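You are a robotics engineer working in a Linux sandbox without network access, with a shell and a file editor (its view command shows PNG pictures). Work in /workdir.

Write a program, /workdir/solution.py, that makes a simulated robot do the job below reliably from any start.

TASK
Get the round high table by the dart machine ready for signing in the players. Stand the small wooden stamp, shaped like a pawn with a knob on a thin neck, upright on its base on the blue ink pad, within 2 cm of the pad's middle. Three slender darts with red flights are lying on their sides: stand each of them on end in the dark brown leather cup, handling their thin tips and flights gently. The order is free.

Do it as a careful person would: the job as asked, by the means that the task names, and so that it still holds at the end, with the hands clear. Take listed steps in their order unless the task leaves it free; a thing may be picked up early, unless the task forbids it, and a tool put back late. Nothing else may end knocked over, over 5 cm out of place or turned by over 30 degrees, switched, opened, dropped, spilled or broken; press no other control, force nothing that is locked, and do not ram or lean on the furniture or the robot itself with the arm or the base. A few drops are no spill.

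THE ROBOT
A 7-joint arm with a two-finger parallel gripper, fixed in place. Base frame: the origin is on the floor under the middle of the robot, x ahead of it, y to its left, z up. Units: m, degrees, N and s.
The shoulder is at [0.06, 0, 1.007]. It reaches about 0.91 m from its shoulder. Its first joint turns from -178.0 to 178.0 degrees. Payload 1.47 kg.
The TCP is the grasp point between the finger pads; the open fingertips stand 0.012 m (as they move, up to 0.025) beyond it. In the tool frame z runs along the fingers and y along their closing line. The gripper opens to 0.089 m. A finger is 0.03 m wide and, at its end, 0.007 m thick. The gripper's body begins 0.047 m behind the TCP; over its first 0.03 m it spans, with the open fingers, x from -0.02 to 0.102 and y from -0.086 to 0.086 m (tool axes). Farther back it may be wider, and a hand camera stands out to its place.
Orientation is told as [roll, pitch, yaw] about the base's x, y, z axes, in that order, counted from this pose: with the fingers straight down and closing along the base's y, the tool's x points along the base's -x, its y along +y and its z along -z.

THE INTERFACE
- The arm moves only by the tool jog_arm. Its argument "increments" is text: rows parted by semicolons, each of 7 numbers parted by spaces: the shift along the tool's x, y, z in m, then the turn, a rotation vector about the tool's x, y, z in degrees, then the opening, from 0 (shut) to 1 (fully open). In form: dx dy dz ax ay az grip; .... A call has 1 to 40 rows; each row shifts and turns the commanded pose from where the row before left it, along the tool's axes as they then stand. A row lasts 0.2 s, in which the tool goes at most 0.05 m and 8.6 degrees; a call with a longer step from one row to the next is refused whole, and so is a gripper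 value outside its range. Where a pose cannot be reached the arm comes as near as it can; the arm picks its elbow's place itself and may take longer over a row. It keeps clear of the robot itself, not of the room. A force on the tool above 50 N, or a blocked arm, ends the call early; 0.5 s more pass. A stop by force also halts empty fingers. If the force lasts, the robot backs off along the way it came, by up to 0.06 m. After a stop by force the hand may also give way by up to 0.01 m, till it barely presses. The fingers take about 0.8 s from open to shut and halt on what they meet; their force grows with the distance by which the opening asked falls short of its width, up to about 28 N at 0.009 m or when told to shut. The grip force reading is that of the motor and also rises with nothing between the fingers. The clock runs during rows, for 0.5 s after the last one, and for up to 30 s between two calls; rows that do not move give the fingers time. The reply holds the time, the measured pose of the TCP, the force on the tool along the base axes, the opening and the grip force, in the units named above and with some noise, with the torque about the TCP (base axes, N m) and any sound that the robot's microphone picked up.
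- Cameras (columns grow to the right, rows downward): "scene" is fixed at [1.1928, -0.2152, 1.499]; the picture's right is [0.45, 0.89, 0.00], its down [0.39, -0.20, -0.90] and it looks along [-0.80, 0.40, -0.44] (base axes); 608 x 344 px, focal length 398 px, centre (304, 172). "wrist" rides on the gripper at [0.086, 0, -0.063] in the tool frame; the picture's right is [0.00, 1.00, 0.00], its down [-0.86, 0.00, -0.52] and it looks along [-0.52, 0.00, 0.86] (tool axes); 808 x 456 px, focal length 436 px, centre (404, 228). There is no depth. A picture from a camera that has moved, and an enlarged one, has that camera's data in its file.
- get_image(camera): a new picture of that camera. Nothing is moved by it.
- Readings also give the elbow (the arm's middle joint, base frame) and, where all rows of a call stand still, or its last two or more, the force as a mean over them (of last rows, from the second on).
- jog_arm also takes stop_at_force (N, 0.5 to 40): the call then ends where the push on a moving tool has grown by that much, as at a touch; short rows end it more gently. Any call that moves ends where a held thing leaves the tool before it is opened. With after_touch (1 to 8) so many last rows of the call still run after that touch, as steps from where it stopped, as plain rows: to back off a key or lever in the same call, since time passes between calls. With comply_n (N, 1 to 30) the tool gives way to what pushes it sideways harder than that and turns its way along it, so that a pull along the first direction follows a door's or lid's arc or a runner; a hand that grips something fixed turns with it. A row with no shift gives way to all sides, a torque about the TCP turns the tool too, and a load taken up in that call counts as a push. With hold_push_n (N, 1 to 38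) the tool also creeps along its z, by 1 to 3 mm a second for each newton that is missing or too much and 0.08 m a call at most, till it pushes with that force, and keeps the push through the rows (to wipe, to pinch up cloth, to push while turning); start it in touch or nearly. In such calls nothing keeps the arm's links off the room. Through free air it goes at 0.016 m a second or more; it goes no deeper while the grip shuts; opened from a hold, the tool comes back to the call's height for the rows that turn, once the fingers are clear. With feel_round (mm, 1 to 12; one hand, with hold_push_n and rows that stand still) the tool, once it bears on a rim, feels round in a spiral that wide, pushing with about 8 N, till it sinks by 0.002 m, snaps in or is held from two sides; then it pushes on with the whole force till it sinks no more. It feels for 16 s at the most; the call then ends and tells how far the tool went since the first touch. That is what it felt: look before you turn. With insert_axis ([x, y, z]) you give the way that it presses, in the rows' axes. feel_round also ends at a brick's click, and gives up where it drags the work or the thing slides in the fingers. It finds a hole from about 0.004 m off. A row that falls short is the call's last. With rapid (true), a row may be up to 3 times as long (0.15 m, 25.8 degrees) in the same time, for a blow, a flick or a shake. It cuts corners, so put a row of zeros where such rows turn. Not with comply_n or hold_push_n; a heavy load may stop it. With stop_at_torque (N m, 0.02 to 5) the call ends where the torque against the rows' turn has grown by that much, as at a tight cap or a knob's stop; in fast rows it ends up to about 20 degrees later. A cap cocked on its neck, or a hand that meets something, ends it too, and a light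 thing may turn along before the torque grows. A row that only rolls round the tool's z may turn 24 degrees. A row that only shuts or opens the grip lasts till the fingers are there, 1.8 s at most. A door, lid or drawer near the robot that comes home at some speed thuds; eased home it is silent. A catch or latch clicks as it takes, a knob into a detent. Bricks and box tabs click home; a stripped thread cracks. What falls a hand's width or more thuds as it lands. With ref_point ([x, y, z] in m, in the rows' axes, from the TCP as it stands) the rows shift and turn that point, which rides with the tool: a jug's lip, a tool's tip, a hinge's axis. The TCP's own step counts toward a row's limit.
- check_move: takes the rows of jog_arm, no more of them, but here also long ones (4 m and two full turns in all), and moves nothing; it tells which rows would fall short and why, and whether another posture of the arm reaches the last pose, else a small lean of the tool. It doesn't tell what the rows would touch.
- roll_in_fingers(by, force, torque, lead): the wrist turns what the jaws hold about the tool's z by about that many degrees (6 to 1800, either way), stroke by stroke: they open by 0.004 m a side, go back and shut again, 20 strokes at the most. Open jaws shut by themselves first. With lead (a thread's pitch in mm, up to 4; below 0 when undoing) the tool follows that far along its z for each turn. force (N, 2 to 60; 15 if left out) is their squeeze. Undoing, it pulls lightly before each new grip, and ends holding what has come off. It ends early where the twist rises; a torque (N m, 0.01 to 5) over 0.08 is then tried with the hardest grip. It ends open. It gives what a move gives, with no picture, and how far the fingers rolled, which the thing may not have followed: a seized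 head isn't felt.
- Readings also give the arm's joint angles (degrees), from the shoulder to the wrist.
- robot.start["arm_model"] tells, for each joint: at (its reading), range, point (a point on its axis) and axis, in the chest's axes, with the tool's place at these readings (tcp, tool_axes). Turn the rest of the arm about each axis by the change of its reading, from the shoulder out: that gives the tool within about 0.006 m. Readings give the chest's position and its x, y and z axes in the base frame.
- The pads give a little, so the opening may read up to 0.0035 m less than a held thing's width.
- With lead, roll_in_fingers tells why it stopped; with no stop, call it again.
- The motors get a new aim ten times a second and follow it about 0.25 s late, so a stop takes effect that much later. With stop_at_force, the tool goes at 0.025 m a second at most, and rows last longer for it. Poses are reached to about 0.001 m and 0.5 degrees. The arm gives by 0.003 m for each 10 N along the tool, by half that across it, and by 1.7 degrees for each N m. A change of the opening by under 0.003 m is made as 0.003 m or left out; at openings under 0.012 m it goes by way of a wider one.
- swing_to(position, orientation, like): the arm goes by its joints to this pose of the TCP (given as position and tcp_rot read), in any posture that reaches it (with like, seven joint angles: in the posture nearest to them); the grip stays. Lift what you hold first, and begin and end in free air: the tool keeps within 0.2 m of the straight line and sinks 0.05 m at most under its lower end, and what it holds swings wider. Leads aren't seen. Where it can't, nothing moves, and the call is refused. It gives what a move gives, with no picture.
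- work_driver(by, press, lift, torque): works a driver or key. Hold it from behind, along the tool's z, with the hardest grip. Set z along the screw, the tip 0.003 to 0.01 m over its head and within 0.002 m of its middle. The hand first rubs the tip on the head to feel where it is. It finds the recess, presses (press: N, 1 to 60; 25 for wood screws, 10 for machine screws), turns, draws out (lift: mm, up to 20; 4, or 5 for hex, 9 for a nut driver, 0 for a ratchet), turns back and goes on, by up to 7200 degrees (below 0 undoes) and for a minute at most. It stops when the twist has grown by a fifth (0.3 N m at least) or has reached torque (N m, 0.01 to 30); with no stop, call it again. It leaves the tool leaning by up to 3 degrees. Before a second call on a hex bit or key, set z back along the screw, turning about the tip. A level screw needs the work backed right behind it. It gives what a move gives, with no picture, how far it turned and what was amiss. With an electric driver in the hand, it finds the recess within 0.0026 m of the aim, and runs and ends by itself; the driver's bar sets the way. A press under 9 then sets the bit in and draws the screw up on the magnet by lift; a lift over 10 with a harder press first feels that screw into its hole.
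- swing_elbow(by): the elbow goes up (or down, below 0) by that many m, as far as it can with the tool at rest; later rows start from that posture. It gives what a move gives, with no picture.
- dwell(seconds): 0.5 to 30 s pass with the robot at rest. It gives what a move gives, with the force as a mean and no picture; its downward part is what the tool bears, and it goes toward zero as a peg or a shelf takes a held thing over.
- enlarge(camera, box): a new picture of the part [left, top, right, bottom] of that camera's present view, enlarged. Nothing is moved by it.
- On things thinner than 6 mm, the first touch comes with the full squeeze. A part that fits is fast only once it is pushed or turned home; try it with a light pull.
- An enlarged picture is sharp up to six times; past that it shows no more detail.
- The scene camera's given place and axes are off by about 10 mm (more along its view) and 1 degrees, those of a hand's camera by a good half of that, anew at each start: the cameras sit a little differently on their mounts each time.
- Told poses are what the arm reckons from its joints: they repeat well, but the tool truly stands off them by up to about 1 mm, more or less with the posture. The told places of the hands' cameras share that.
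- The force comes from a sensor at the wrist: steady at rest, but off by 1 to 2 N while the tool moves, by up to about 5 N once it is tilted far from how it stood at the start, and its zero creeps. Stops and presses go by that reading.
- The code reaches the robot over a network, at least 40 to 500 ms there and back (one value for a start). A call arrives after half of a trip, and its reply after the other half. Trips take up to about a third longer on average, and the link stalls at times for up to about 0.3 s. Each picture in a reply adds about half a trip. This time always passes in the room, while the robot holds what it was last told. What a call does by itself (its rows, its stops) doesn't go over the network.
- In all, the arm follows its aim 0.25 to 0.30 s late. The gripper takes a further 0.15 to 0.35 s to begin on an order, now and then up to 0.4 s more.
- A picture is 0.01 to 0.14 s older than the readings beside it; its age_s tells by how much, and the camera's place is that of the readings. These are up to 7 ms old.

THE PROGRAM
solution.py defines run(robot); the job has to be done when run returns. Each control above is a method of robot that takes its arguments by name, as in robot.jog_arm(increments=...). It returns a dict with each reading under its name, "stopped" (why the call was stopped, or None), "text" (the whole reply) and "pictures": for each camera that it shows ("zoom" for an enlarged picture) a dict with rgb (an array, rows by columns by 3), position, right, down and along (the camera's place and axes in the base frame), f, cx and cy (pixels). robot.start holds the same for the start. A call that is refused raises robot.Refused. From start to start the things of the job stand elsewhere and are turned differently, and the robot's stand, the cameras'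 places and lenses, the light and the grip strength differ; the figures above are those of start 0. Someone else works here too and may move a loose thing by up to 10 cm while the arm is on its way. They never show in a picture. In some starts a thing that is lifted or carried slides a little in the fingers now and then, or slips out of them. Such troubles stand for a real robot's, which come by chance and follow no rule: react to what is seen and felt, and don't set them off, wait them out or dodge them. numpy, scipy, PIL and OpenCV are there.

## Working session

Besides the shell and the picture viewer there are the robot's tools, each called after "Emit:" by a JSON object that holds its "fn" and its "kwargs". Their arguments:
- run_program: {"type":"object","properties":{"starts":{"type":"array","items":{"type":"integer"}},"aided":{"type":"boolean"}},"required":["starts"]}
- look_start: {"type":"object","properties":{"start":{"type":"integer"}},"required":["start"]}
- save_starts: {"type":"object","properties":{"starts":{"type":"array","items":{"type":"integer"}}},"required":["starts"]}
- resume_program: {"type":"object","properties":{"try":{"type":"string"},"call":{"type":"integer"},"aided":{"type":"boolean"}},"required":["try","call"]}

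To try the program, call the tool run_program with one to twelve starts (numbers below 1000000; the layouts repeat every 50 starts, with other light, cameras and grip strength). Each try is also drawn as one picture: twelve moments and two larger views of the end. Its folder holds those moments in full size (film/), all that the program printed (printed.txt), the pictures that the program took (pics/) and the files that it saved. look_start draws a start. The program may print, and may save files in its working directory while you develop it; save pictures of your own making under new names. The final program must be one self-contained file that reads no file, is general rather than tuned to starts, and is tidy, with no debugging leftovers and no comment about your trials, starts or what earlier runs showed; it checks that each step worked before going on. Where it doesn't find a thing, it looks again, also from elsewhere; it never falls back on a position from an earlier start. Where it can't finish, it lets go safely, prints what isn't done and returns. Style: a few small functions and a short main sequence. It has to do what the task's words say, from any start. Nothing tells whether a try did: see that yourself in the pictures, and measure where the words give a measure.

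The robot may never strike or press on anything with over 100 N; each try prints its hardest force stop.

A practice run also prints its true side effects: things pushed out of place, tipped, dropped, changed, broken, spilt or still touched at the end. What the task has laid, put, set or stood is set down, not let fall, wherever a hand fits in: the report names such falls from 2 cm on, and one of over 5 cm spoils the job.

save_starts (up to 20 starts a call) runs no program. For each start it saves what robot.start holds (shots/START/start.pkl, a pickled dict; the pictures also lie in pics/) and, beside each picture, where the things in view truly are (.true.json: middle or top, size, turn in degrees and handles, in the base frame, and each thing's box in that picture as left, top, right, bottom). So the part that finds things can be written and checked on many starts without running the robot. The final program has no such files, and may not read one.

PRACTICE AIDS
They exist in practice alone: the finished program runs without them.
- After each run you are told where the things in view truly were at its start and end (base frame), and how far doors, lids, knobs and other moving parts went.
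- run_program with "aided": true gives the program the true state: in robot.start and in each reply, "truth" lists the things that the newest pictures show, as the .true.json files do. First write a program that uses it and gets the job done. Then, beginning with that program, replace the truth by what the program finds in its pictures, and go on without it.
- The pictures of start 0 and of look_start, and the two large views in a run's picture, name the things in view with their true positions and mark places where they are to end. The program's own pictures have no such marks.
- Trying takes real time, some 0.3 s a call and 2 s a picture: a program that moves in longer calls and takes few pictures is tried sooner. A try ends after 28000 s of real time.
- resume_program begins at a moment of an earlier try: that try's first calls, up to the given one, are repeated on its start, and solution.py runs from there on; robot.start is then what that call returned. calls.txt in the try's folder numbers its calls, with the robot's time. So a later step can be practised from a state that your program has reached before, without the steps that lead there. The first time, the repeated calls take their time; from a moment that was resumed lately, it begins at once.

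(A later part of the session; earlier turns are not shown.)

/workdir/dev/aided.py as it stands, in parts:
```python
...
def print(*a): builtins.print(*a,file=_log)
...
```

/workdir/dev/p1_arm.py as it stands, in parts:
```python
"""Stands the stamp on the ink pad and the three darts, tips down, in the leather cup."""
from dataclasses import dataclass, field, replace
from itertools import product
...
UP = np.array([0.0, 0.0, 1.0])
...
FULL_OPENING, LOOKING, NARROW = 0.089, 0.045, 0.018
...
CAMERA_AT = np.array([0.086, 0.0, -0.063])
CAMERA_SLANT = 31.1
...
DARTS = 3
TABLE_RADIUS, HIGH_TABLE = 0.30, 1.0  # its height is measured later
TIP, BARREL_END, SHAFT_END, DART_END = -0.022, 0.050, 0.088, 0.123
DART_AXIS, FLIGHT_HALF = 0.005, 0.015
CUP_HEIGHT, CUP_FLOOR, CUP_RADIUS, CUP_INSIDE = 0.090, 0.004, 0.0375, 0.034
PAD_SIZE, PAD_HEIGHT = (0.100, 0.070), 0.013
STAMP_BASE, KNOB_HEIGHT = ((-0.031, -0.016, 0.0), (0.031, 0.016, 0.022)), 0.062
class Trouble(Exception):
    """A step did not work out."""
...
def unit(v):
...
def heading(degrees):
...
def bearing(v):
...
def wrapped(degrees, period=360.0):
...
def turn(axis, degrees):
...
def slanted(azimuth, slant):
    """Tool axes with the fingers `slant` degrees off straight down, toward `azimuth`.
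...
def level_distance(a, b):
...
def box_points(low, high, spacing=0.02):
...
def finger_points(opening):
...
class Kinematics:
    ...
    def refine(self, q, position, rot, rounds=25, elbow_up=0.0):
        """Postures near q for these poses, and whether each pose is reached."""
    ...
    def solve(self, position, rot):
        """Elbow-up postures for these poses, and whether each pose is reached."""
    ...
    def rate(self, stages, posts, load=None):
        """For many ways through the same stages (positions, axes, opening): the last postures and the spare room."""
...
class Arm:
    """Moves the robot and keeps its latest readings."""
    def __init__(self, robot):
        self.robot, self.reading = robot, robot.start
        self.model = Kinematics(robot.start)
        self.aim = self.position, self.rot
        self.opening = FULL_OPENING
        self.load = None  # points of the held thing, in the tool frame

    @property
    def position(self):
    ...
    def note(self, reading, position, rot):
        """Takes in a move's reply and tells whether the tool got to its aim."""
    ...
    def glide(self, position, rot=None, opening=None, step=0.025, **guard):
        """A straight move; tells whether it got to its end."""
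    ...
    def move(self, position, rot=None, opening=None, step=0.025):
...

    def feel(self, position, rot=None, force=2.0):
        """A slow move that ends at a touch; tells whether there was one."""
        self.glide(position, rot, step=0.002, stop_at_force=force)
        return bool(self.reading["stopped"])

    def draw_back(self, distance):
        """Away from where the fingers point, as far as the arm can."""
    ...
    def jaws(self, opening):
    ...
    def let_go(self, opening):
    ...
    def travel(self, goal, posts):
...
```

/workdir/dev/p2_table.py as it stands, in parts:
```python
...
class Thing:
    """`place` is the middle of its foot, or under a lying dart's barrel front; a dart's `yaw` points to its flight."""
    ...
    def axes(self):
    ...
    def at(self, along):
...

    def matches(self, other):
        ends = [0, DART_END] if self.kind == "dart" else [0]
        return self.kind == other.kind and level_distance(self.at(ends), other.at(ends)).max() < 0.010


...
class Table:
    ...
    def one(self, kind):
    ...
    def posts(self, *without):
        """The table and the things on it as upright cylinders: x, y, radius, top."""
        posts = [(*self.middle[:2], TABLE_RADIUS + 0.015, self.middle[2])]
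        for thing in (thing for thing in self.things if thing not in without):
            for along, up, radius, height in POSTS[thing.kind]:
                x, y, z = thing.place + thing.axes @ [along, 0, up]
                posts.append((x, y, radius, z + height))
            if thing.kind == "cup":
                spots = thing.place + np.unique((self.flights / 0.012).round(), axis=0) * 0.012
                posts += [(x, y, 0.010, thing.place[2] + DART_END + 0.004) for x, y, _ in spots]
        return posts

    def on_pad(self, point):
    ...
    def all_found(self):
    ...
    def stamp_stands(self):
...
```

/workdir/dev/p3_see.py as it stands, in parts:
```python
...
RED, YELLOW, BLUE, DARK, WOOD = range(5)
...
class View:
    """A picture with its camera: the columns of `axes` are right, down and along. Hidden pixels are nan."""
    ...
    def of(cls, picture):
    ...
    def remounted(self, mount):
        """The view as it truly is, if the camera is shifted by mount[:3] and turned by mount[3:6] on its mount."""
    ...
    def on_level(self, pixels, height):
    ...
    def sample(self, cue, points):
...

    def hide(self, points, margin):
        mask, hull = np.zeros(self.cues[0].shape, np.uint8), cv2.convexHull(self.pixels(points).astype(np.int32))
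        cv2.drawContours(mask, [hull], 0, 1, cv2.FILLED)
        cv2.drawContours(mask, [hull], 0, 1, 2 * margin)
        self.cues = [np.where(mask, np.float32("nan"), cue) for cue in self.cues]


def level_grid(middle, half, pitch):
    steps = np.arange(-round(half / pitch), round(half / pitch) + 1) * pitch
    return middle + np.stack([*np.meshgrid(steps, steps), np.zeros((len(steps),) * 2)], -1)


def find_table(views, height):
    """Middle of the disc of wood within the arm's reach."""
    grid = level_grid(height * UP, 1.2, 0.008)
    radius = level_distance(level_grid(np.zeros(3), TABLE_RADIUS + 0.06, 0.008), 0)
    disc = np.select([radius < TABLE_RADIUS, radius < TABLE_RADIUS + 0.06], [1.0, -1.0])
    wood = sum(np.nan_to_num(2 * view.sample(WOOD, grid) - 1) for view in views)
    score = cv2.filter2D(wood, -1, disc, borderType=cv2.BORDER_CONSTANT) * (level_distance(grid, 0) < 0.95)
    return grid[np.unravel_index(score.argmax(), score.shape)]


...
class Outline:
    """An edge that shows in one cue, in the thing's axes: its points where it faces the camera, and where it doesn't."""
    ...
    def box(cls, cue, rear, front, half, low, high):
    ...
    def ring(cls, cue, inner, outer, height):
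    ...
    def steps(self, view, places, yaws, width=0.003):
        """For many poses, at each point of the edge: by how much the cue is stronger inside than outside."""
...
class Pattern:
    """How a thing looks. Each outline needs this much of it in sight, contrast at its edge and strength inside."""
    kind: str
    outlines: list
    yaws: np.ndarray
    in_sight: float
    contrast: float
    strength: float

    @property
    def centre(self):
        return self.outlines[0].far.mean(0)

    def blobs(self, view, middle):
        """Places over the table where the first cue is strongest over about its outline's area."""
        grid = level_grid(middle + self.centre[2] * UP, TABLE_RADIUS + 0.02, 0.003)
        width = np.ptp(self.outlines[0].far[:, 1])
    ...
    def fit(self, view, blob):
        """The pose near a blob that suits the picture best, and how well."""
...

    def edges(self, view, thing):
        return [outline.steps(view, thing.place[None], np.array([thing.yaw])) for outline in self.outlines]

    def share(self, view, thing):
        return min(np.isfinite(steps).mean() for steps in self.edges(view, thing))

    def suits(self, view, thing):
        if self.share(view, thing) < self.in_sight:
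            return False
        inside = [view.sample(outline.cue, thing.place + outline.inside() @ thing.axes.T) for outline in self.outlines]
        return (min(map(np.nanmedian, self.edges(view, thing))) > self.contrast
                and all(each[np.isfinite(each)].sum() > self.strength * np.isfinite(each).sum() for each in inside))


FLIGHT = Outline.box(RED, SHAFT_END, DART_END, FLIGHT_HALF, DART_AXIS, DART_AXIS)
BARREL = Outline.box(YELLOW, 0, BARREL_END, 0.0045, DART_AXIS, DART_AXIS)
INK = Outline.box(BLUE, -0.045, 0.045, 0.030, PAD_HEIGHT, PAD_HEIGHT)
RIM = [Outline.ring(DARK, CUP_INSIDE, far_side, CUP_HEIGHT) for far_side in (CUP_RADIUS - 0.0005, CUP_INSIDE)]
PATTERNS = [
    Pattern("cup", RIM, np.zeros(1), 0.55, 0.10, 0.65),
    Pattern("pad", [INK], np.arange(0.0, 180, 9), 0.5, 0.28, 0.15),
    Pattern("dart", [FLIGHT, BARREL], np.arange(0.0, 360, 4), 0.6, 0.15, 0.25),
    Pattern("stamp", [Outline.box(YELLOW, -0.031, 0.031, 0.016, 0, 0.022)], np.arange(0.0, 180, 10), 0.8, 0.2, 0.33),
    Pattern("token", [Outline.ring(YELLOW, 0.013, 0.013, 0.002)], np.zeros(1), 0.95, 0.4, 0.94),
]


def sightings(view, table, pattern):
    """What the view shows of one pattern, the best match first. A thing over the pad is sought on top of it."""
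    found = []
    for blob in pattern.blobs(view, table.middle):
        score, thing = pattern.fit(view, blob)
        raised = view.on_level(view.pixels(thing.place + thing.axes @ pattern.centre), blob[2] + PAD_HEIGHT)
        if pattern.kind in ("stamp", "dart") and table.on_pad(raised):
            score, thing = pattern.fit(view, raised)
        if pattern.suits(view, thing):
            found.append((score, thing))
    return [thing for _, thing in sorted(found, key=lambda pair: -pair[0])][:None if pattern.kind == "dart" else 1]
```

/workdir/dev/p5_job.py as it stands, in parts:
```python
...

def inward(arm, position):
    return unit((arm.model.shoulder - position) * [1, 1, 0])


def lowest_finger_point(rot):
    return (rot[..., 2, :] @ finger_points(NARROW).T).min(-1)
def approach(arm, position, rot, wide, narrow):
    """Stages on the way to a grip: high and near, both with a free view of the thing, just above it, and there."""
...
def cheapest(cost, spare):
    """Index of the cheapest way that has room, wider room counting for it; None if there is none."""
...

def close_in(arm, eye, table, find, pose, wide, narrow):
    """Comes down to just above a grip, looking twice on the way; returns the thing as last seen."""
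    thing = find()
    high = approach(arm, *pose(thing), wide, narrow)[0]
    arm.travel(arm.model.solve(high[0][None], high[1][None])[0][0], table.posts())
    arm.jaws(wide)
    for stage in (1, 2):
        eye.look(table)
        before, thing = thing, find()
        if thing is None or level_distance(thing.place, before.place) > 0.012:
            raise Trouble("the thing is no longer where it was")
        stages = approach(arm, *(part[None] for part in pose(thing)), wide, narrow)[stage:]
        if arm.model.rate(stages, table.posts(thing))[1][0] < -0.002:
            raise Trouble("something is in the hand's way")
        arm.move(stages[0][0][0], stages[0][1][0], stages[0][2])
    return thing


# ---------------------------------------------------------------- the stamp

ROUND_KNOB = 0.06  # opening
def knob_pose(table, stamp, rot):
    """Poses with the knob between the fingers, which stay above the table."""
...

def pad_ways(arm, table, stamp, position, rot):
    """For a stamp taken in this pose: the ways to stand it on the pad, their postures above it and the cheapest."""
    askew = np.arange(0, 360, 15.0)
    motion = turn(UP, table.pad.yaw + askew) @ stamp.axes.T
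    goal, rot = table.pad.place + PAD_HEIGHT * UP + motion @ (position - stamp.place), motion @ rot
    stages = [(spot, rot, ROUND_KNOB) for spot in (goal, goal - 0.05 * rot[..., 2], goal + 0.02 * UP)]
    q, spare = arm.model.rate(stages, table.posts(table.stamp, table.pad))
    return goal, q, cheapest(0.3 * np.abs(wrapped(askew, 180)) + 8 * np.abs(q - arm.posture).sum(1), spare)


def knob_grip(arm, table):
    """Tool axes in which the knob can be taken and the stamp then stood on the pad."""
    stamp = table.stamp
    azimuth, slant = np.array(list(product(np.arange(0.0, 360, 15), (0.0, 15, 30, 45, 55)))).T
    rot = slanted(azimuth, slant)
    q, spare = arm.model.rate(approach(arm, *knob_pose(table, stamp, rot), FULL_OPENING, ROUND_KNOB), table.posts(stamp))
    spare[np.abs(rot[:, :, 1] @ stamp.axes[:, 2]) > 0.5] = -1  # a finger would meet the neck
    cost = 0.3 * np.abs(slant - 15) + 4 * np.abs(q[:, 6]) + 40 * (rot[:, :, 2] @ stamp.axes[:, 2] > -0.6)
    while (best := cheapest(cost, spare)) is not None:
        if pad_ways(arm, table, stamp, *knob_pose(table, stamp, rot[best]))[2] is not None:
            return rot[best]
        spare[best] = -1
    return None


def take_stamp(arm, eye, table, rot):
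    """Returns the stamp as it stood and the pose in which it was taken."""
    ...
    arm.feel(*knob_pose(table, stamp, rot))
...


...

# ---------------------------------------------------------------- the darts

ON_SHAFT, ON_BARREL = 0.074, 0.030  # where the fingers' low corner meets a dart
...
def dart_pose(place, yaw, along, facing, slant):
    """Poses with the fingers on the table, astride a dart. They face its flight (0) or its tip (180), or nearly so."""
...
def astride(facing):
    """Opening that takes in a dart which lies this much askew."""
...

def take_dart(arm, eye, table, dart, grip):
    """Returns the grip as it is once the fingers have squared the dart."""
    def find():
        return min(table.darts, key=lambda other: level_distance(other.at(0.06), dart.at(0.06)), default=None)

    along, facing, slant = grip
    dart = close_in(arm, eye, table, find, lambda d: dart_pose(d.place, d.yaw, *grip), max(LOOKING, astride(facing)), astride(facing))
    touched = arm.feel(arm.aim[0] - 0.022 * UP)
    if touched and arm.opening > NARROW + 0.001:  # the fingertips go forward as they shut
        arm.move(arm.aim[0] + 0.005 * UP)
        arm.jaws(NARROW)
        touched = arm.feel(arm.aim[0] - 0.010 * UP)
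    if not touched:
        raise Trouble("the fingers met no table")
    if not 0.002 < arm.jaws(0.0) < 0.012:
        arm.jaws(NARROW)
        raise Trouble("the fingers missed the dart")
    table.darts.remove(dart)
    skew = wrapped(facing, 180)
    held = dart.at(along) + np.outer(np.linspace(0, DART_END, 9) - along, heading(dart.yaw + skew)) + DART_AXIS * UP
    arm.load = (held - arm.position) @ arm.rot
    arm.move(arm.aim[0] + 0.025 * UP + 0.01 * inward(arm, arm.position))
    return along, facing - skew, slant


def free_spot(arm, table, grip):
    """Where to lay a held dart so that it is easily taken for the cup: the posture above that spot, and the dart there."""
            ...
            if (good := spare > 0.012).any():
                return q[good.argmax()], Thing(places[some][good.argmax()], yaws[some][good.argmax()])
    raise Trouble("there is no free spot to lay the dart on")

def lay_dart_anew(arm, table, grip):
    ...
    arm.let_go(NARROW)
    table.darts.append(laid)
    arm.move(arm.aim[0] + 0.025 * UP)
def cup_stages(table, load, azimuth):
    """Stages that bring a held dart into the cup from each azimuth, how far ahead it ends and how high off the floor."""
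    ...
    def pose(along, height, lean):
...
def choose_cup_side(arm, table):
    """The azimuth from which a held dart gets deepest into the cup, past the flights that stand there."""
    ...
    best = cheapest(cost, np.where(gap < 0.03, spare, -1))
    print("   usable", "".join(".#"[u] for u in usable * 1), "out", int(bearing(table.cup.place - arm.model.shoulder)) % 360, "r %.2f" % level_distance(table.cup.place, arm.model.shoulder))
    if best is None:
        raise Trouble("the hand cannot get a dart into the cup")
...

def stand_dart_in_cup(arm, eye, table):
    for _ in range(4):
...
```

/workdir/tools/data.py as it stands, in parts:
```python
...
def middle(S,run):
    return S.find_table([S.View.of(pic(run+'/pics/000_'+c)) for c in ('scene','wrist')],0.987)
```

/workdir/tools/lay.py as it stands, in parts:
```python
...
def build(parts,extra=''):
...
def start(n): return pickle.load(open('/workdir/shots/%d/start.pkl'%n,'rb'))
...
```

```bash
cd /workdir && grep -n "swi" runs/007_start0/printed.txt | head -24 | cut -c1-170; sed -n 1,200p runs/007_start0/printed.txt | grep -B3 -A2 TROUBLE | cut -c1-190
```

```text
1:      swi t1.9 [0.3656, 0.0133, 1.3038] F[0.1, 0.1, -0.1] o0.0888 q[-21, -26, 14, 84, 7, 110, 108]  dq0 err [0.4 0.2 0.3] 0.2
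2:      swi t4.0 [0.4141, 0.0809, 1.3161] F[-0.5, -0.3, 0.4] o0.0888 q[-1, -24, 9, 87, 3, 96, 56]  dq1 err [-0.3 -0.1  0. ] 0.3
3:      swi t6.2 [0.4635, 0.1488, 1.3289] F[0.1, 0.0, 0.2] o0.0888 q[20, -20, 0, 88, 0, 81, 0]  dq0 err [0.  0.  0.3] 0.3
4:      swi t8.4 [0.6527, 0.2182, 1.3164] F[0.2, -0.1, 0.3] o0.0888 q[20, 10, 1, 64, 0, 65, 0]  dq0 err [ 0.4 -0.3  0.1] 0.4
5:      swi t11.4 [0.6535, 0.1583, 1.2518] F[0.2, 0.0, 0.4] o0.0888 q[10, 16, 3, 58, 7, 80, -46]  dq2 err [ 0.1  0.4 -0.5] 0.3
6:      swi t13.5 [0.6545, 0.0971, 1.1878] F[0.3, -0.4, -0.5] o0.0888 q[2, 27, 1, 48, 16, 96, -93]  dq1 err [ 0.2 -0.4 -1.2] 0.3
7:      swi t16.0 [0.6214, 0.0842, 1.1756] F[-0.2, -0.2, 0.1] o0.0888 q[9, -4, -2, 99, 8, 56, -46]  dq3 err [ 0.1 -0.2 -0.1] 0.2
8:      swi t18.1 [0.5887, 0.0721, 1.1649] F[-0.1, -0.1, 0.3] o0.0888 q[8, -20, 0, 129, 0, 22, 0]  dq0 err [0.2 0.1 0.4] 0.1
9:      swi t20.6 [0.6239, 0.0686, 1.177] F[0.0, 0.0, 0.1] o0.0888 q[8, -4, 1, 98, -8, 56, 46]  dq1 err [ 0.1 -0.1  0.1] 0.3
10:      swi t22.7 [0.6592, 0.0648, 1.189] F[-0.2, 0.0, -0.4] o0.0888 q[14, 27, -2, 47, -15, 97, 93]  dq1 err [ 0.5 -0.2 -0. ] 0.2
12:      swi t25.4 [0.5418, 0.16, 1.1933] F[-0.3, 0.0, -0.3] o0.0888 q[15, -1, 7, 84, -8, 84, 48]  dq8 err [-0.7  0.1 -0.5] 0.3
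13:      swi t27.3 [0.425, 0.2554, 1.1993] F[-0.3, 0.0, 0.2] o0.0888 q[37, -15, -1, 98, -2, 81, 6]  dq0 err [-0.9  0.2  0.3] 0.3
20:      swi t40.1 [0.5795, 0.3571, 1.082] F[-0.1, -0.1, -0.5] o0.0279 q[37, 21, 0, 75, -9, 72, 35]  dq0 err [0.5 0.1 0. ] 0.2
24:      swi t48.4 [0.5456, 0.3335, 1.1694] F[-0.1, -0.1, 0.0] o0.0605 q[32, -1, 3, 98, 0, 52, 0]  dq2 err [ 0.5 -0.2  0.8] 0.4
26:      swi t50.9 [0.5428, 0.1663, 1.1665] F[-0.1, 0.0, -0.2] o0.0605 q[8, -13, 3, 108, 24, 61, -38]  dq0 err [ 0.2 -0.2 -0.6] 0.3
27:      swi t52.9 [0.5391, -0.0002, 1.1649] F[-0.1, -0.1, 0.1] o0.0605 q[-17, -17, -2, 118, 50, 67, -84]  dq1 err [-0.2 -0.6 -0.1] 0.2
35:      swi t67.1 [0.5465, 0.1039, 1.1895] F[-0.2, 0.0, -0.1] o0.0036 q[-4, 1, 8, 82, 17, 90, -103]  dq12 err [-0.4  0.1  0.3] 0.2
36:      swi t69.0 [0.4761, 0.1554, 1.2171] F[-0.1, 0.1, -0.6] o0.0036 q[35, -8, 0, 90, -28, 94, -99]  dq0 err [ 0.1 -0.1 -0.1] 0.1
45:      swi t88.5 [0.4698, 0.1344, 1.2071] F[0.1, -0.1, 0.1] o0.0884 q[27, -20, -1, 104, -14, 79, -49]  dq1 err [ 0.3 -0.6  0.1] 0.1
46:      swi t90.6 [0.4663, 0.111, 1.2183] F[-0.1, -0.2, -0.4] o0.0884 q[14, -31, 1, 116, 1, 64, 0]  dq1 err [-0.1 -0.2 -0.3] 0.2
50:      swi t93.4 [0.564, 0.0582, 1.1917] F[-0.3, 0.1, -0.1] o0.0884 q[4, -5, -2, 91, 11, 77, -44]  dq1 err [-0.  -0.2 -0.2] 0.2
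51:      swi t95.5 [0.6625, 0.0056, 1.1659] F[-0.1, 0.1, 0.2] o0.0884 q[-8, 34, -1, 39, 22, 104, -81]  dq1 err [0.6 0.  0.4] 0.3
61:      swi t113.4 [0.7234, 0.0349, 1.0413] F[-0.2, -0.1, -0.5] o0.0088 q[-1, 30, 0, 68, 14, 71, -52]  dq0 err [ 0.1 -0.7  0.4] 0.2
62:      swi t115.1 [0.7387, 0.0368, 1.0405] F[-0.2, 0.3, -0.4] o0.0088 q[1, 26, 0, 76, 7, 58, -21]  dq0 err [-0.3 -0.3  0. ] 0.2
      jog t132.5 [0.6856, 0.0173, 1.0154] F[-0.2, -0.1, 0.7] o0.0176 q[2, 7, 0, 118, 48, 18, -60] ['stopped in row 9: the force on the tool changed by as much as was asked; the commanded pos
      jog t134.0 [0.6856, 0.0173, 1.0154] F[-0.1, -0.1, 0.0] o0.0 q[2, 7, 0, 118, 48, 18, -60]  err [0. 0. 0.] 0.0
      jog t135.5 [0.6856, 0.0173, 1.0154] F[-0.3, -0.2, -0.1] o0.0181 q[2, 7, 0, 118, 48, 18, -60]  err [0. 0. 0.] 0.0
TROUBLE the fingers missed the dart
      jog t137.4 [0.6518, 0.0046, 1.0503] F[-0.2, -0.2, -0.3] o0.0181 q[1, -2, -2, 122, 43, 22, -56]  err [-0.5 -0.6 -0.4] 0.1
      swi t139.1 [0.5578, 0.0769, 1.1899] F[-0.1, 0.1, -0.1] o0.0181 q[8, -19, -6, 114, 24, 52, -37]  dq0 err [0.2 0.3 0.7] 0.4
--
      jog t162.0 [0.724, 0.1527, 1.0146] F[-0.3, -0.1, 0.5] o0.0181 q[-3, 46, 1, 56, 49, 86, -102] ['stopped in row 5: the force on the tool changed by as much as was asked; the commanded po
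      jog t163.4 [0.7239, 0.1527, 1.0146] F[0.0, -0.1, 0.1] o0.0088 q[-3, 46, 1, 56, 49, 86, -102]  err [-0.1  0.   0. ] 0.1
      jog t164.9 [0.7137, 0.1505, 1.04] F[-0.2, 0.0, -0.1] o0.0 q[-4, 42, 1, 57, 49, 88, -100] ['stopped in row 2: the held thing left the tool; the commanded pose is now the measured one'] 
TROUBLE the held thing left the fingers
      jog t166.7 [0.7154, 0.1123, 1.0716] F[0.1, 0.3, -0.4] o0.0 q[-8, 46, 1, 47, 49, 95, -98]  err [ 0.3  0.1 -0.5] 0.0
      swi t168.7 [0.5888, 0.1305, 1.1993] F[-0.2, -0.1, 0.0] o0.0 q[4, 7, -1, 77, 25, 86, -54]  dq0 err [-0.5 -0.4 -0.8] 0.2
```

```bash
cd /workdir && python3 - <<'E'
s=open('dev/p3_see.py').read()
s=s.replace('''    """How a thing looks. Each outline needs this much of it in sight, contrast at its edge and strength inside."""
    kind: str
    outlines: list
    yaws: np.ndarray
    in_sight: float
    contrast: float
    strength: float
''','''    """How a thing looks. Each outline must be so much in sight and so clear: edge contrast times strength inside."""
    kind: str
    outlines: list
    yaws: np.ndarray
    in_sight: float
    clear: float
''')
a=s.index('    def edges(self')
s=s[:a]+'''    def edges(self, view, thing):
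        return [outline.steps(view, thing.place[None], np.array([thing.yaw])) for outline in self.outlines]

    def share(self, view, thing):
        return min(np.isfinite(steps).mean() for steps in self.edges(view, thing))

    def suits(self, view, thing):
        inside = [view.sample(outline.cue, thing.spots(outline.inside())) for outline in self.outlines]
        if self.share(view, thing) < self.in_sight or any(np.isnan(each).all() for each in inside):
            return False
        return all(np.nanmedian(steps) * np.nanmean(each) > self.clear for steps, each in zip(self.edges(view, thing), inside))

    def seek(self, view, table):
        """What the view shows of this pattern, the best match first. A thing over the pad is sought on top of it."""
        found = []
        for blob in self.blobs(view, table.middle):
            score, thing = self.fit(view, blob)
            raised = view.on_level(view.pixels(thing.spots(self.centre)), blob[2] + PAD_HEIGHT)
            if self.kind in ("stamp", "dart") and table.on_pad(raised):
                score, thing = self.fit(view, raised)
            if thing.doubt < 1.1 and self.suits(view, thing):
                found.append((score, thing))
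        return [thing for _, thing in sorted(found, key=lambda pair: -pair[0])][:None if self.kind == "dart" else 1]


FLIGHT = Outline.box(RED, SHAFT_END, DART_END, FLIGHT_HALF, DART_AXIS, DART_AXIS)
BARREL = Outline.box(YELLOW, 0, BARREL_END, 0.0045, DART_AXIS, DART_AXIS)
INK = Outline.box(BLUE, -0.045, 0.045, 0.030, PAD_HEIGHT, PAD_HEIGHT)
RIM = [Outline.ring(DARK, CUP_INSIDE, far_side, CUP_HEIGHT) for far_side in (CUP_RADIUS - 0.0005, CUP_INSIDE)]
PATTERNS = {pattern.kind: pattern for pattern in [
    Pattern("cup", RIM, np.zeros(1), 0.55, 0.085),
    Pattern("pad", [INK], np.arange(0.0, 180, 9), 0.5, 0.08),
    Pattern("dart", [FLIGHT, BARREL], np.arange(0.0, 360, 4), 0.6, 0.05),
    Pattern("stamp", [Outline.box(YELLOW, -0.031, 0.031, 0.016, 0, 0.022)], np.arange(0.0, 180, 10), 0.75, 0.09),
    Pattern("token", [Outline.ring(YELLOW, 0.013, 0.013, 0.002)], np.zeros(1), 0.95, 0.55)]}


def sightings(view, table, kinds=PATTERNS):
    """Notes on the table what a view shows. Returns each sighting with the table's entry for it."""
    found = []
    for pattern in map(PATTERNS.get, kinds):
        things, last = pattern.seek(view, table), pattern.outlines[-1]
        found += [(thing, table.note(replace(thing))) for thing in things]
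        if last.cue == YELLOW:  # what is explained must not pass for something else of that colour
            view = view.without([thing.spots(np.vstack([last.near, last.far])) for thing in things], 3)
    return found
'''
a=s.index('    def hide(self'); b=s.index('def level_grid')
s=s[:a]+'''    def without(self, parts, margin):
        """The view with the hull of each set of points hidden."""
        mask = np.zeros(self.cues[0].shape, np.uint8)
        for points, thickness in product(parts, (cv2.FILLED, 2 * margin)):
            cv2.drawContours(mask, [cv2.convexHull(self.pixels(points).astype(np.int32))], 0, 1, thickness)
        return replace(self, cues=[np.where(mask, np.float32("nan"), cue) for cue in self.cues])


'''+s[b:]
open('dev/p3_see.py','w').write(s)
s=open('dev/p2_table.py').read()
s=s.replace('''    def matches(self''','''    def spots(self, points):
        return self.place + points @ self.axes.T

    def matches(self''')
s=s.replace("x, y, z = thing.place + thing.axes @ [along, 0, up]","x, y, z = thing.spots([along, 0, up])")
open('dev/p2_table.py','w').write(s)
E
cat > dev/p4_eye.py <<'E'


# ---------------------------------------------------------------- looking

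MOUNT_SPREAD = np.array([0.004, 0.004, 0.008, 0.009, 0.009, 0.009])  # m and radians


def inward(arm, position):
    return unit((arm.model.shoulder - position) * [1, 1, 0])


def adjusted(views, marks, seen, mount, height):
    """The mount and the table's height with which each mark falls on the pixels where it was seen."""
    def misfit(x):
        cameras, places = [view.remounted(x[:6]) for view in views], np.insert(x[7:].reshape(-1, 2), 2, x[6], 1)
        pixels = [cameras[view].pixels(places[mark] + (marks[mark][2] - height) * UP) - pixel for view, mark, pixel in seen]
        return np.concatenate([*np.multiply(pixels, 2), x[:6] / MOUNT_SPREAD, [(x[6] - HIGH_TABLE) / 0.05]])

    guess = np.concatenate([mount, [height], *(mark[:2] for mark in marks)])
    x = least_squares(misfit, guess, loss="cauchy", f_scale=2.5, x_scale=0.001).x
    return x[:6], x[6]


class Eye:
    """Looks with the hand's camera."""

    def __init__(self, arm):
        self.arm, self.mount = arm, np.zeros(6)

    def aim(self, table, target, distance, azimuth=0, slant=CAMERA_SLANT):
        """Brings the camera above a target, leaning outward no more than it must; tells whether it could."""
        out = bearing(-inward(self.arm, target))
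        rot = turn(heading(out - 90), np.arange(0.0, 56, 5)) @ slanted(out + azimuth, slant)
        along = rot @ turn(heading(-90), CAMERA_SLANT) @ UP
        q, spare = self.arm.model.rate([(target - distance * along - rot @ CAMERA_AT, rot, FULL_OPENING)], table.posts())
        if spare.max() > 0.02:
            self.arm.travel(q[(spare > 0.02).argmax()], table.posts())
        return spare.max() > 0.02

    def shoot(self):
        """A view as the camera's told place gives it, and the fingers that stand in it."""
        arm = self.arm
        fingers = np.split(finger_points(arm.reading["opening"]), 2)
        fingers = [arm.position + np.vstack([finger, finger - 0.02 * UP]) @ arm.rot.T for finger in fingers]
        return View.of(arm.robot.get_image(camera="wrist")["pictures"]["wrist"]), fingers

    def clear(self, view, fingers):
        return view.remounted(self.mount).without(fingers, 12)

    def look(self, table):
        view = self.clear(*self.shoot())
        sightings(view, table)
        return view

    def confirm(self, table, thing):
        """Measures a thing anew; tells whether it is in its place, as far as the camera can see."""
        view, pattern = self.clear(*self.shoot()), PATTERNS[thing.kind]
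        seen = [entry for _, entry in sightings(view, table, PATTERNS if self.arm.load is None else [thing.kind])]
        return thing in seen or (thing in table.things and pattern.share(view, thing) < pattern.in_sight + 0.1)

    def overviews(self, table):
        return [(table.middle + shift * inward(self.arm, table.middle), 0.44) for shift in (0.13, -0.13)]

    def calibrate(self, table):
        """Finds how the camera sits on its mount, and the table's height, from the same things seen from several sides."""
        shots = [self.shoot() for vantage in self.overviews(table) if self.aim(table, *vantage)]
        for shot in shots:
            sightings(self.clear(*shot), table)
        target = np.mean([thing.at(0.05) for thing in table.things if thing.kind != "cup"] or [table.middle], 0)
        sides = [(target, 0.30, 90, 15), (target, 0.30, 0, 50), (target, 0.30, -90, 15)]
        shots += [self.shoot() for vantage in sides if self.aim(table, *vantage)]
        for _ in range(3):
            table.things, marks, seen = [], [], []
            for index, view in enumerate(self.clear(*shot) for shot in shots):
                for thing, _ in sightings(view, table):
                    if thing.kind != "stamp" and PATTERNS[thing.kind].share(view, thing) > 0.9:
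                        mark = thing.spots(PATTERNS[thing.kind].centre)
                        gaps = [np.linalg.norm(mark - other) for other in marks] + [0.025]
                        seen.append((index, np.argmin(gaps), view.pixels(mark)))
                        marks += [mark] * int(np.argmin(gaps) == len(marks))
            if len(seen) < len(marks) + 3:
                raise Trouble("too little was seen to set the camera by")
            self.mount, table.middle[2] = adjusted([view for view, _ in shots], marks, seen, self.mount, table.middle[2])

    def look_into_cup(self, table):
        """Measures the cup from above, and where flights stand in it."""
        if self.aim(table, table.cup.place + CUP_HEIGHT * UP, 0.24):
            view = self.look(table)
            grid = level_grid(table.cup.place + (CUP_HEIGHT + 0.005) * UP, 0.056, 0.002)
            red = ndimage.binary_opening(view.sample(RED, grid) > 0.6) & (level_distance(grid, table.cup.place) < 0.056)
            table.flights = grid[red] - table.cup.place

    def survey(self, table):
        """Looks the table over afresh, and from nearer and other sides for as long as something is missing."""
        fresh = Table(table.middle, in_cup=table.in_cup)
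        spots = [table.pad.place] * (table.pad is not None) + list(table.middle + 0.17 * heading(np.arange(0.0, 360, 60)))
        closer = [(spot, 0.28, 0, slant) for slant in (CAMERA_SLANT, 55) for spot in spots]
        for count, vantage in enumerate(self.overviews(table) + closer, 1):
            if self.aim(table, *vantage):
                self.look(fresh)
            if count >= 2 and fresh.all_found():
                break
        table.things, table.in_cup = fresh.things, min(table.in_cup, DARTS - len(fresh.darts))
        if table.stamp and not table.stamp_stands() and self.aim(table, table.stamp.place, 0.28):
            self.look(table)
        if table.cup:
            self.look_into_cup(table)
E
python3 - <<'E'
s=open('/workdir/dev/p5_job.py').read()
s=s.replace('''def inward(arm, position):
    return unit((arm.model.shoulder - position) * [1, 1, 0])


''','')
a=s.index('def close_in'); b=s.index('# ---------------------------------------------------------------- the stamp')
s=s[:a]+'''def close_in(arm, eye, table, thing, pose, wide, narrow):
    """Comes down to just above a grip, measuring the thing twice on the way. `pose` gives the grip for the thing."""
    high = approach(arm, *pose(), wide, narrow)[0]
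    arm.travel(arm.model.solve(high[0][None], high[1][None])[0][0], table.posts())
    arm.jaws(wide)
    for stage in (1, 2):
        if not eye.confirm(table, thing):
            raise Trouble(f"the {thing.kind} is no longer where it was")
        stages = approach(arm, *(part[None] for part in pose()), wide, narrow)[stage:]
        if arm.model.rate(stages, table.posts(thing))[1][0] < -0.002:
            raise Trouble("something is in the hand's way")
        arm.move(stages[0][0][0], stages[0][1][0], stages[0][2])


def lift(arm, table, thing, points):
    """Lifts a gripped thing, which is covered by these points, and notes where it came from."""
    position, rot = arm.aim
    table.things.remove(thing)
    arm.load, arm.taken = (points - position) @ rot, (arm.posture, position, rot)
    arm.move(position + 0.025 * UP + 0.01 * inward(arm, position), step=0.008)


def put_back(arm, table):
    """Sets the held thing down where it was taken."""
    q, position, rot = arm.taken
    arm.travel(arm.model.refine(q[None], position[None] + 0.025 * UP, rot[None])[0][0], table.posts())
    arm.feel(position - 0.01 * UP, rot)
    arm.let_go(arm.reading["opening"] + 0.014)


'''+s[b:]
a=s.index('def pad_ways'); b=s.index('def knob_grip')
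s=s[:a]+'''def pad_ways(arm, table, stamp, position, rot):
    """For a stamp taken in this pose: the ways to stand it on the pad, their postures with the pad in view, the cheapest."""
    askew = np.arange(0, 360, 15.0)
    motion = turn(UP, table.pad.yaw + askew) @ stamp.axes.T
    goal, rot = table.pad.place + PAD_HEIGHT * UP + motion @ (position - stamp.place), motion @ rot
    spots = goal, goal - 0.05 * rot[..., 2], goal + 0.02 * UP, goal + 0.025 * UP - 0.04 * rot[..., 0] * [1, 1, 0]
    load = (stamp.spots(box_points(*STAMP_BASE)) - position) @ (motion[0].T @ rot[0])
    q, spare = arm.model.rate([(spot, rot, ROUND_KNOB) for spot in spots], table.posts(stamp, table.pad), load)
    return goal, q, cheapest(0.3 * np.abs(wrapped(askew, 180)) + 8 * np.abs(q - arm.posture).sum(1), spare)


'''+s[b:]
a=s.index('def take_stamp'); b=s.index('# ---------------------------------------------------------------- the darts')
s=s[:a]+'''def take_stamp(arm, eye, table, stamp, rot):
    close_in(arm, eye, table, stamp, lambda: knob_pose(table, stamp, rot), FULL_OPENING, ROUND_KNOB)
    arm.feel(*knob_pose(table, stamp, rot))
    if not 0.02 < arm.jaws(0.0) < 0.034:
        arm.jaws(ROUND_KNOB)
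        raise Trouble("the fingers missed the stamp's knob")
    lift(arm, table, stamp, stamp.spots(box_points(*STAMP_BASE)))


def set_stamp_on_pad(arm, eye, table, stamp):
    pad, place = table.pad, table.pad.place
    goal, q, best = pad_ways(arm, table, stamp, *arm.taken[1:])
    if best is None:
        raise Trouble("the pad is out of reach")
    arm.travel(q[best], table.posts())
    if not eye.confirm(table, pad):
        if table.pad is pad:
            raise Trouble("the pad is no longer where it was")
        return set_stamp_on_pad(arm, eye, table, stamp)
    arm.move(goal[best] + pad.place - place + 0.015 * UP, step=0.012)
    if not arm.feel(arm.aim[0] - 0.033 * UP, force=2.5):
        raise Trouble("the stamp met no pad")
    arm.let_go(ROUND_KNOB)
    table.things.append(Thing("stamp", pad.place + PAD_HEIGHT * UP, pad.yaw))
    arm.draw_back(0.05)


def move_stamp(arm, eye, table):
    """Stands the stamp on the pad, if that is to do and can be done; tells whether it was."""
    stamp = table.stamp
    if None in (stamp, table.pad) or table.stamp_stands() or (rot := knob_grip(arm, table)) is None:
        return False
    take_stamp(arm, eye, table, stamp, rot)
    set_stamp_on_pad(arm, eye, table, stamp)
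    return True


'''+s[b:]
a=s.index('def take_dart'); b=s.index('def free_spot')
s=s[:a]+'''def take_dart(arm, eye, table, dart, grip):
    """Returns the grip as it is once the fingers have squared the dart."""
    along, facing, slant = grip
    close_in(arm, eye, table, dart, lambda: dart_pose(dart.place, dart.yaw, *grip), max(LOOKING, astride(facing)), astride(facing))
    touched = arm.feel(arm.aim[0] - 0.024 * UP)
    if touched and arm.opening > NARROW + 0.001:  # the fingertips go forward as they shut
        arm.move(arm.aim[0] + 0.005 * UP)
        arm.jaws(NARROW)
        touched = arm.feel(arm.aim[0] - 0.010 * UP)
    if not touched:
        raise Trouble("the fingers met no table")
    if not 0.002 < arm.jaws(0.0) < 0.012:
        arm.jaws(NARROW)
        raise Trouble("the fingers missed the dart")
    skew = wrapped(facing, 180)
    axis = dart.at(along) + np.outer(np.linspace(0, DART_END, 9) - along, heading(dart.yaw + skew))
    axis[:, 2] = arm.position[2] + lowest_finger_point(arm.rot) + DART_AXIS
    lift(arm, table, dart, axis)
    return along, facing - skew, slant


'''+s[b:]
s=s.replace("Thing(places[some][good.argmax()], yaws[some][good.argmax()])",'Thing("dart", places[some][good.argmax()], yaws[some][good.argmax()])')
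s=s.replace("table.darts.append(laid)","table.things.append(laid)")
a=s.index('def stand_dart_in_cup')
s=s[:a]+'''def leave_cup(arm):
    """Lets the dart lean onto the wall and opens the fingers only as far as there is room for them."""
    arm.let_go(0.012)
    position, rot = arm.aim
    arm.move(position - 0.03 * rot[:, 2], step=0.008)
    arm.move(position - 0.05 * rot[:, 2] + 0.005 * UP, opening=0.04, step=0.005)
    arm.glide(position - 0.10 * rot[:, 2] + 0.03 * UP, opening=FULL_OPENING)


def stand_dart_in_cup(arm, eye, table):
    cup, azimuth = table.cup, choose_cup_side(arm, table)

    def stage(index):
        position, rot, _ = cup_stages(table, arm.load, azimuth)[0][index]
        return position[0], rot[0]

    arm.travel(arm.model.solve(*(part[None] for part in stage(0)))[0][0], table.posts())
    for index in (1, 2):
        if not eye.confirm(table, cup):
            if table.cup is cup:
                raise Trouble("the cup is no longer where it was")
            return stand_dart_in_cup(arm, eye, table)
        if index == 1:
            arm.move(*stage(index))
    if arm.feel(*stage(2), force=4.0, step=0.005):
        arm.move(*stage(1))
        raise Trouble("the dart met something at the cup's mouth")
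    table.in_cup += 1
    table.flights = np.vstack([table.flights, 0.03 * heading(azimuth)])
    try:
        arm.feel(*stage(3), force=1.5)
    finally:
        leave_cup(arm)


def move_a_dart(arm, eye, table, darts):
    """Puts one of these darts in the cup, or else lays one so that it can be taken for the cup; tells whether it could."""
    darts = sorted(darts, key=lambda dart: level_distance(dart.place, arm.model.shoulder))
    for choose, dart in product((cup_grip, any_grip), darts):
        if table.cup and (grip := choose(arm, table, dart)):
            grip = take_dart(arm, eye, table, dart, grip)
            stand_dart_in_cup(arm, eye, table) if choose is cup_grip else lay_dart_anew(arm, table, grip)
            return True
    return False


# ---------------------------------------------------------------- the job

MOST_STEPS = 30


def next_step(arm, eye, table):
    """First the darts that the stamp on the pad or darts in the cup would shut in, then the stamp, then the other darts."""
    goals = [thing.place for thing in (table.pad, table.cup) if thing]
    close = [dart for dart in table.darts if any(level_distance(goal, dart.at(ON_BARREL)) < 0.11 for goal in goals)]
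    return move_a_dart(arm, eye, table, close) or move_stamp(arm, eye, table) or move_a_dart(arm, eye, table, table.darts)


def get_clear(arm, table):
    """Ends a step that went wrong with nothing in the hand, and the hand clear of the table."""
    with suppress(Trouble):
        if arm.load is not None:
            put_back(arm, table)
    with suppress(Trouble):
        arm.glide(arm.aim[0] + 0.05 * UP + 0.02 * inward(arm, arm.position))


def left_to_do(table):
    return (["the stamp does not stand on the pad"] * (not table.stamp_stands())
            + [f"{DARTS - table.in_cup} of the darts not seen to go into the cup"] * (table.in_cup < DARTS))


def run(robot):
    arm = Arm(robot)
    eye, table = Eye(arm), Table(find_table([View.of(picture) for picture in robot.start["pictures"].values()]))
    idle = 0
    for _ in range(MOST_STEPS):
        try:
            if not eye.mount.any():
                eye.calibrate(table)
            eye.survey(table)
            if not left_to_do(table):
                break
            idle = 0 if next_step(arm, eye, table) else idle + 1
            if idle == 2:
                break
        except (Trouble, robot.Refused) as trouble:
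            print(f"Starting the step anew: {trouble}.")
            get_clear(arm, table)
    print("Not done: " + "; ".join(left_to_do(table)) if left_to_do(table) else "Done.")
'''
s=s.replace('''    print("   usable", "".join(".#"[u] for u in usable * 1), "out", int(bearing(table.cup.place - arm.model.shoulder)) % 360, "r %.2f" % level_distance(table.cup.place, arm.model.shoulder))\n''','')
open('/workdir/dev/p5_job.py','w').write(s)
s=open('/workdir/dev/p1_arm.py').read()
s=s.replace("from dataclasses import","from contextlib import suppress\nfrom dataclasses import")
s=s.replace('''    def feel(self, position, rot=None, force=2.0):
        """A slow move that ends at a touch; tells whether there was one."""
        self.glide(position, rot, step=0.002, stop_at_force=force)''','''    def feel(self, position, rot=None, force=2.0, step=0.002):
        """A slow move that ends at a touch; tells whether there was one."""
        self.glide(position, rot, step=step, stop_at_force=force)''')
s=s.replace('''        self.load = None  # points of the held thing, in the tool frame
''','''        self.load = None  # points of the held thing, in the tool frame
        self.taken = None  # the posture and pose in which it was taken
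''')
open('/workdir/dev/p1_arm.py','w').write(s)
s=open('/workdir/dev/p3_see.py').read()
s=s.replace("def find_table(views, height):","def find_table(views):").replace("level_grid(height * UP, 1.2, 0.008)","level_grid(HIGH_TABLE * UP, 1.2, 0.008)")
open('/workdir/dev/p3_see.py','w').write(s)
E
sed -i 's/for p in st\[.pictures.\].values()\],0.987))/for p in st["pictures"].values()])); T.middle[2]=0.987/' tools/lay.py
sed -i "s/for c in ('scene','wrist')\],0.987)/for c in ('scene','wrist')])*[1,1,0]+[0,0,0.987]/" tools/data.py
python3 - <<'E'
import sys,json; sys.path.insert(0,'/workdir/tools')
from lay import *
S=build(['p1_arm','p2_table','p3_see','p4_eye','p5_job'])
print(json.load(open('/workdir/shots/0/pics/000_scene.true.json')).keys())
out=[]
for n in range(40):
    T=table(S,n)
    r=[S.level_distance(t.at([0,0.123]) if t.kind=='dart' else t.at([0]),T.middle).max() for t in T.things]
    out.append((n,T.middle[:2].round(2).tolist(),round(max(r),3),round(float(S.level_distance(T.cup.place,T.middle)),3) if T.cup else None))
print(out)
E
```

```text
dict_keys(['time_s', 'things'])
[(0, [0.63, 0.2], np.float64(0.277), 0.148), (1, [0.26, -0.63], np.float64(0.282), 0.214), (2, [0.58, 0.14], np.float64(0.255), 0.197), (3, [0.5, -0.21], np.float64(0.27), 0.162), (4, [0.54, 0.25], np.float64(0.239), 0.175), (5, [0.35, 0.36], np.float64(0.278), 0.138), (6, [0.57, 0.2], np.float64(0.234), 0.234), (7, [0.59, 0.25], np.float64(0.269), 0.196), (8, [0.6, -0.28], np.float64(0.271), 0.229), (9, [0.59, 0.23], np.float64(0.264), 0.185), (10, [0.65, 0.26], np.float64(0.319), 0.254), (11, [0.59, -0.23], np.float64(0.224), 0.154), (12, [0.59, 0.24], np.float64(0.285), 0.188), (13, [0.26, 0.63], np.float64(0.302), 0.202), (14, [0.35, 0.4], np.float64(0.28), 0.183), (15, [0.61, 0.18], np.float64(0.264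), 0.243), (16, [0.66, 0.22], np.float64(0.228), 0.132), (17, [0.64, 0.1], np.float64(0.286), 0.203), (18, [0.61, 0.2], np.float64(0.22), 0.16), (19, [0.3, 0.47], np.float64(0.298), 0.22), (20, [0.56, 0.2], np.float64(0.229), 0.203), (21, [0.63, 0.17], np.float64(0.252), 0.217), (22, [0.58, 0.24], np.float64(0.212), 0.212), (23, [0.61, 0.28], np.float64(0.246), 0.217), (24, [0.61, 0.22], np.float64(0.21), 0.192), (25, [0.54, 0.22], np.float64(0.211), 0.211), (26, [0.6, 0.2], np.float64(0.268), 0.192), (27, [0.54, 0.3], np.float64(0.289), 0.188), (28, [0.62, 0.29], np.float64(0.244), 0.206), (29, [0.54, 0.29], np.float64(0.204), 0.111), (30, [0.56, 0.22], np.float64(0.249), 0.249), (31, [0.58, -0.23], np.float64(0.262), 0.204), (32, [0.67, 0.12], np.float64(0.286), 0.17), (33, [0.57, 0.26], np.float64(0.314), 0.18), (34, [0.66, 0.25], np.float64(0.245), 0.245), (35, [0.59, 0.27], np.float64(0.215), 0.195), (36, [0.56, 0.27], np.float64(0.288), 0.133), (37, [0.68, 0.15], np.float64(0.245), 0.119), (38, [0.59, -0.32], np.float64(0.249), 0.188), (39, [0.62, 0.29], np.float64(0.223), 0.209)]
```

```bash
cd /workdir && python3 - <<'E'
s=open('dev/p3_see.py').read()
s=s.replace("def find_table(views):","def find_table(views, height):").replace("level_grid(HIGH_TABLE * UP, 1.2, 0.008)","level_grid(height * UP, 1.2, 0.008)")
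open('dev/p3_see.py','w').write(s)
s=open('dev/p4_eye.py').read()
s=s.replace('''            table.things, marks, seen = [], [], []
            for index, view in enumerate(self.clear(*shot) for shot in shots):
''','''            views = [self.clear(*shot) for shot in shots]
            table.middle, table.things, marks, seen = find_table(views, table.middle[2]), [], [], []
            for index, view in enumerate(views):
''')
open('dev/p4_eye.py','w').write(s)
s=open('dev/p5_job.py').read()
s=s.replace('''Table(find_table([View.of(picture) for picture in robot.start["pictures"].values()]))''','''Table(find_table(map(View.of, robot.start["pictures"].values()), HIGH_TABLE))''')
open('dev/p5_job.py','w').write(s)
E
sed -i 's/for p in st\["pictures"\].values()\]))/for p in st["pictures"].values()],1.0))/' tools/lay.py
sed -i "s/for c in ('scene','wrist')\])\*/for c in ('scene','wrist')],1.0)*/" tools/data.py
cat > dev/debug.py <<'E'


# ================================================================ debugging harness
import pickle, builtins, time
_log=open('log.txt','w',buffering=1); _L=[]; _S={}
def log(*a): builtins.print(*a,file=_log)
def print(*a): log('PRINT',*a); builtins.print(*a)
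def _truth(tr):
    out=[]
    for t in tr or []:
        c=np.array(t['centre']); c[2]=t['foot_top_z'][0]; k=t['name'].split()[-1]
        if k=='dart': c=c-0.0615*heading(t['yaw'])
        out.append((Thing(k,c,t['yaw']),t))
    return out
class Spy:
    def __init__(s,r): s._r=r; s.start=r.start; s.Refused=r.Refused; s.n=0
    def __getattr__(s,n):
        def f(**kw):
            s.n+=1
            try: l=getattr(s._r,n)(**kw)
            except s.Refused as e: log('      REFUSED',n,str(e)[:150]); raise
            if n=='get_image':
                _S['truth']=l.get('truth'); arm=_S['arm']
                _L.append(dict(tag='look',call=s.n,reading={k:v for k,v in l.items() if k not in('pictures','text')},arm={k:v for k,v in arm.reading.items() if k not in('pictures','text')},load=arm.load,mount=_S['eye'].mount,middle=_S.get('middle')))
                pickle.dump(_L,open('log.pkl','wb')); log('   pic',len(_L)-1,'call',s.n)
            if n in('jog_arm','swing_to'):
                s.line=f"{s.n} {n[:3]} t{l['time']} {l['position']} F{l['force']} o{l['opening']} q{np.round(l['joint angles']).astype(int).tolist()} {(l['stopped'] or '')[:60]}"
                s.line+=''.join(' '+x[:60] for x in l['text'].split('\n') if 'sound' in x or 'heard' in x or 'short' in x)
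            return l
        return f
def _wrap(owner,name,before=None,after=None):
    g=globals(); old=g[name] if owner is None else getattr(owner,name)
    def f(*a,**k):
        if before: before(*a,**k)
        r=old(*a,**k)
        if after: after(r,*a,**k)
        return r
    g.__setitem__(name,f) if owner is None else setattr(owner,name,f)
def _note(s,reading,position,rot):
    p=np.array(reading['position']); log('     ',s.robot.line,'err',np.round(1000*(p-position),1))
_wrap(Arm,'note',_note)
_wrap(Arm,'__init__',lambda s,r:_S.__setitem__('arm',s)); _wrap(Eye,'__init__',lambda s,r:_S.__setitem__('eye',s))
def _seen(r,view,table,kinds=None):
    _S['middle']=table.middle.copy()
    if _S.get('cal'): return
    parts=[]
    for th,_ in r:
        c=th.spots(PATTERNS[th.kind].centre); ts=[t for t,_ in _truth(_S.get('truth')) if t.kind==th.kind]
        txt='%s[%.3f %.3f %.0f d%.2f]'%(th.kind,*th.place[:2],th.yaw,th.doubt)
        if ts:
            t=min(ts,key=lambda t:level_distance(t.spots(PATTERNS[t.kind].centre),c)); e=level_distance(t.spots(PATTERNS[t.kind].centre),c)*1000
            txt+='e%.1f'%e+('!!' if e>6 else '')
        parts.append(txt)
    log('    seen',' '.join(parts))
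_wrap(None,'sightings',None,_seen)
def _cal(r,s,table): _S['cal']=False; log('CAL',(s.mount[:3]*1000).round(1),np.degrees(s.mount[3:]).round(2),table.middle.round(4))
_wrap(Eye,'calibrate',lambda *a:_S.__setitem__('cal',True),_cal)
_wrap(Eye,'survey',lambda *a:log('SURVEY'),lambda r,s,t:log('TABLE',[x.kind for x in t.things],'in_cup',t.in_cup,'flights',len(t.flights),'stands',t.stamp_stands(),'cpu %.0f'%time.process_time()))
_wrap(None,'take_dart',lambda a,e,t,d,g:log('TAKE DART',d.place.round(3),round(d.yaw),np.round(g,3)))
_wrap(None,'take_stamp',lambda a,e,t,s,r:log('TAKE STAMP',s.place.round(3),s.tilt))
_wrap(None,'choose_cup_side',None,lambda r,a,t:log('CUP SIDE',r,[x.round(4) for x in cup_stages(t,a.load,r)[1:]]))
for _n in ('lay_dart_anew','set_stamp_on_pad','put_back','leave_cup'): _wrap(None,_n,lambda *a,_n=_n:log(_n.upper()))
_run=run
def run(robot):
    try: _run(Spy(robot))
    except Exception:
        import traceback; log(traceback.format_exc()); raise
E
cat > build.sh <<'E'
#!/bin/sh
cd /workdir; cat dev/p1_arm.py dev/p2_table.py dev/p3_see.py dev/p4_eye.py dev/p5_job.py $( [ "$1" = debug ] && echo dev/debug.py ) > solution.py; python3 -m py_compile solution.py && wc -l solution.py
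E
chmod +x build.sh; ./build.sh debug
```

```text
1105 solution.py
```

Emit:
{"fn": "run_program", "kwargs": {"starts": [2,14], "aided": true}}

```text
start 2: the program ran to its end; ended at 368 s after 227 calls; force stops 0; side effects: none; picture: runs/009_start2/film.png
truly, at the start (base frame, m): rubber stamp middle [0.554, 0.16, 1.026], turned -135.0 degrees; ink pad middle [0.611, 0.256, 0.994], turned 144.0 degrees; soft-tip dart middle [0.789, 0.165, 0.992], turned 67.0 degrees; dice cup middle [0.398, 0.21, 1.032], turned 9.0 degrees; soft-tip dart middle [0.736, 0.018, 0.992], turned -130.0 degrees; soft-tip dart middle [0.767, -0.013, 0.992], turned -137.0 degrees
truly, at the end (base frame, m): rubber stamp middle [0.611, 0.256, 1.039], turned -80.0 degrees; ink pad middle [0.611, 0.256, 0.994], turned 144.0 degrees; soft-tip dart middle [0.4, 0.197, 1.052], turned -86.0 degrees; dice cup middle [0.398, 0.21, 1.032], turned 9.0 degrees; soft-tip dart middle [0.397, 0.188, 1.051], turned -71.0 degrees; soft-tip dart middle [0.421, 0.205, 1.052], turned 2.0 degrees
Starting the step anew: the held thing left the fingers.
Done.

start 14: the program ran to its end; ended at 288 s after 195 calls; force stops 0; side effects: none; picture: runs/009_start14/film.png
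truly, at the start (base frame, m): rubber stamp middle [0.327, 0.513, 1.026], turned 180.0 degrees; ink pad middle [0.435, 0.513, 0.994], turned -86.0 degrees; soft-tip dart middle [0.472, 0.356, 0.992], turned 8.0 degrees; dice cup middle [0.169, 0.4, 1.032], turned 59.0 degrees; soft-tip dart middle [0.373, 0.294, 0.992], turned -175.0 degrees; soft-tip dart middle [0.52, 0.26, 0.992], turned 147.0 degrees
truly, at the end (base frame, m): rubber stamp middle [0.436, 0.514, 1.039], turned 138.0 degrees; ink pad middle [0.435, 0.513, 0.994], turned -86.0 degrees; soft-tip dart middle [0.166, 0.413, 1.052], turned 99.0 degrees; dice cup middle [0.169, 0.4, 1.032], turned 59.0 degrees; soft-tip dart middle [0.166, 0.423, 1.052], turned 107.0 degrees; soft-tip dart middle [0.145, 0.396, 1.052], turned -173.0 degrees
Starting the step anew: the dart is no longer where it was.
Done.
```

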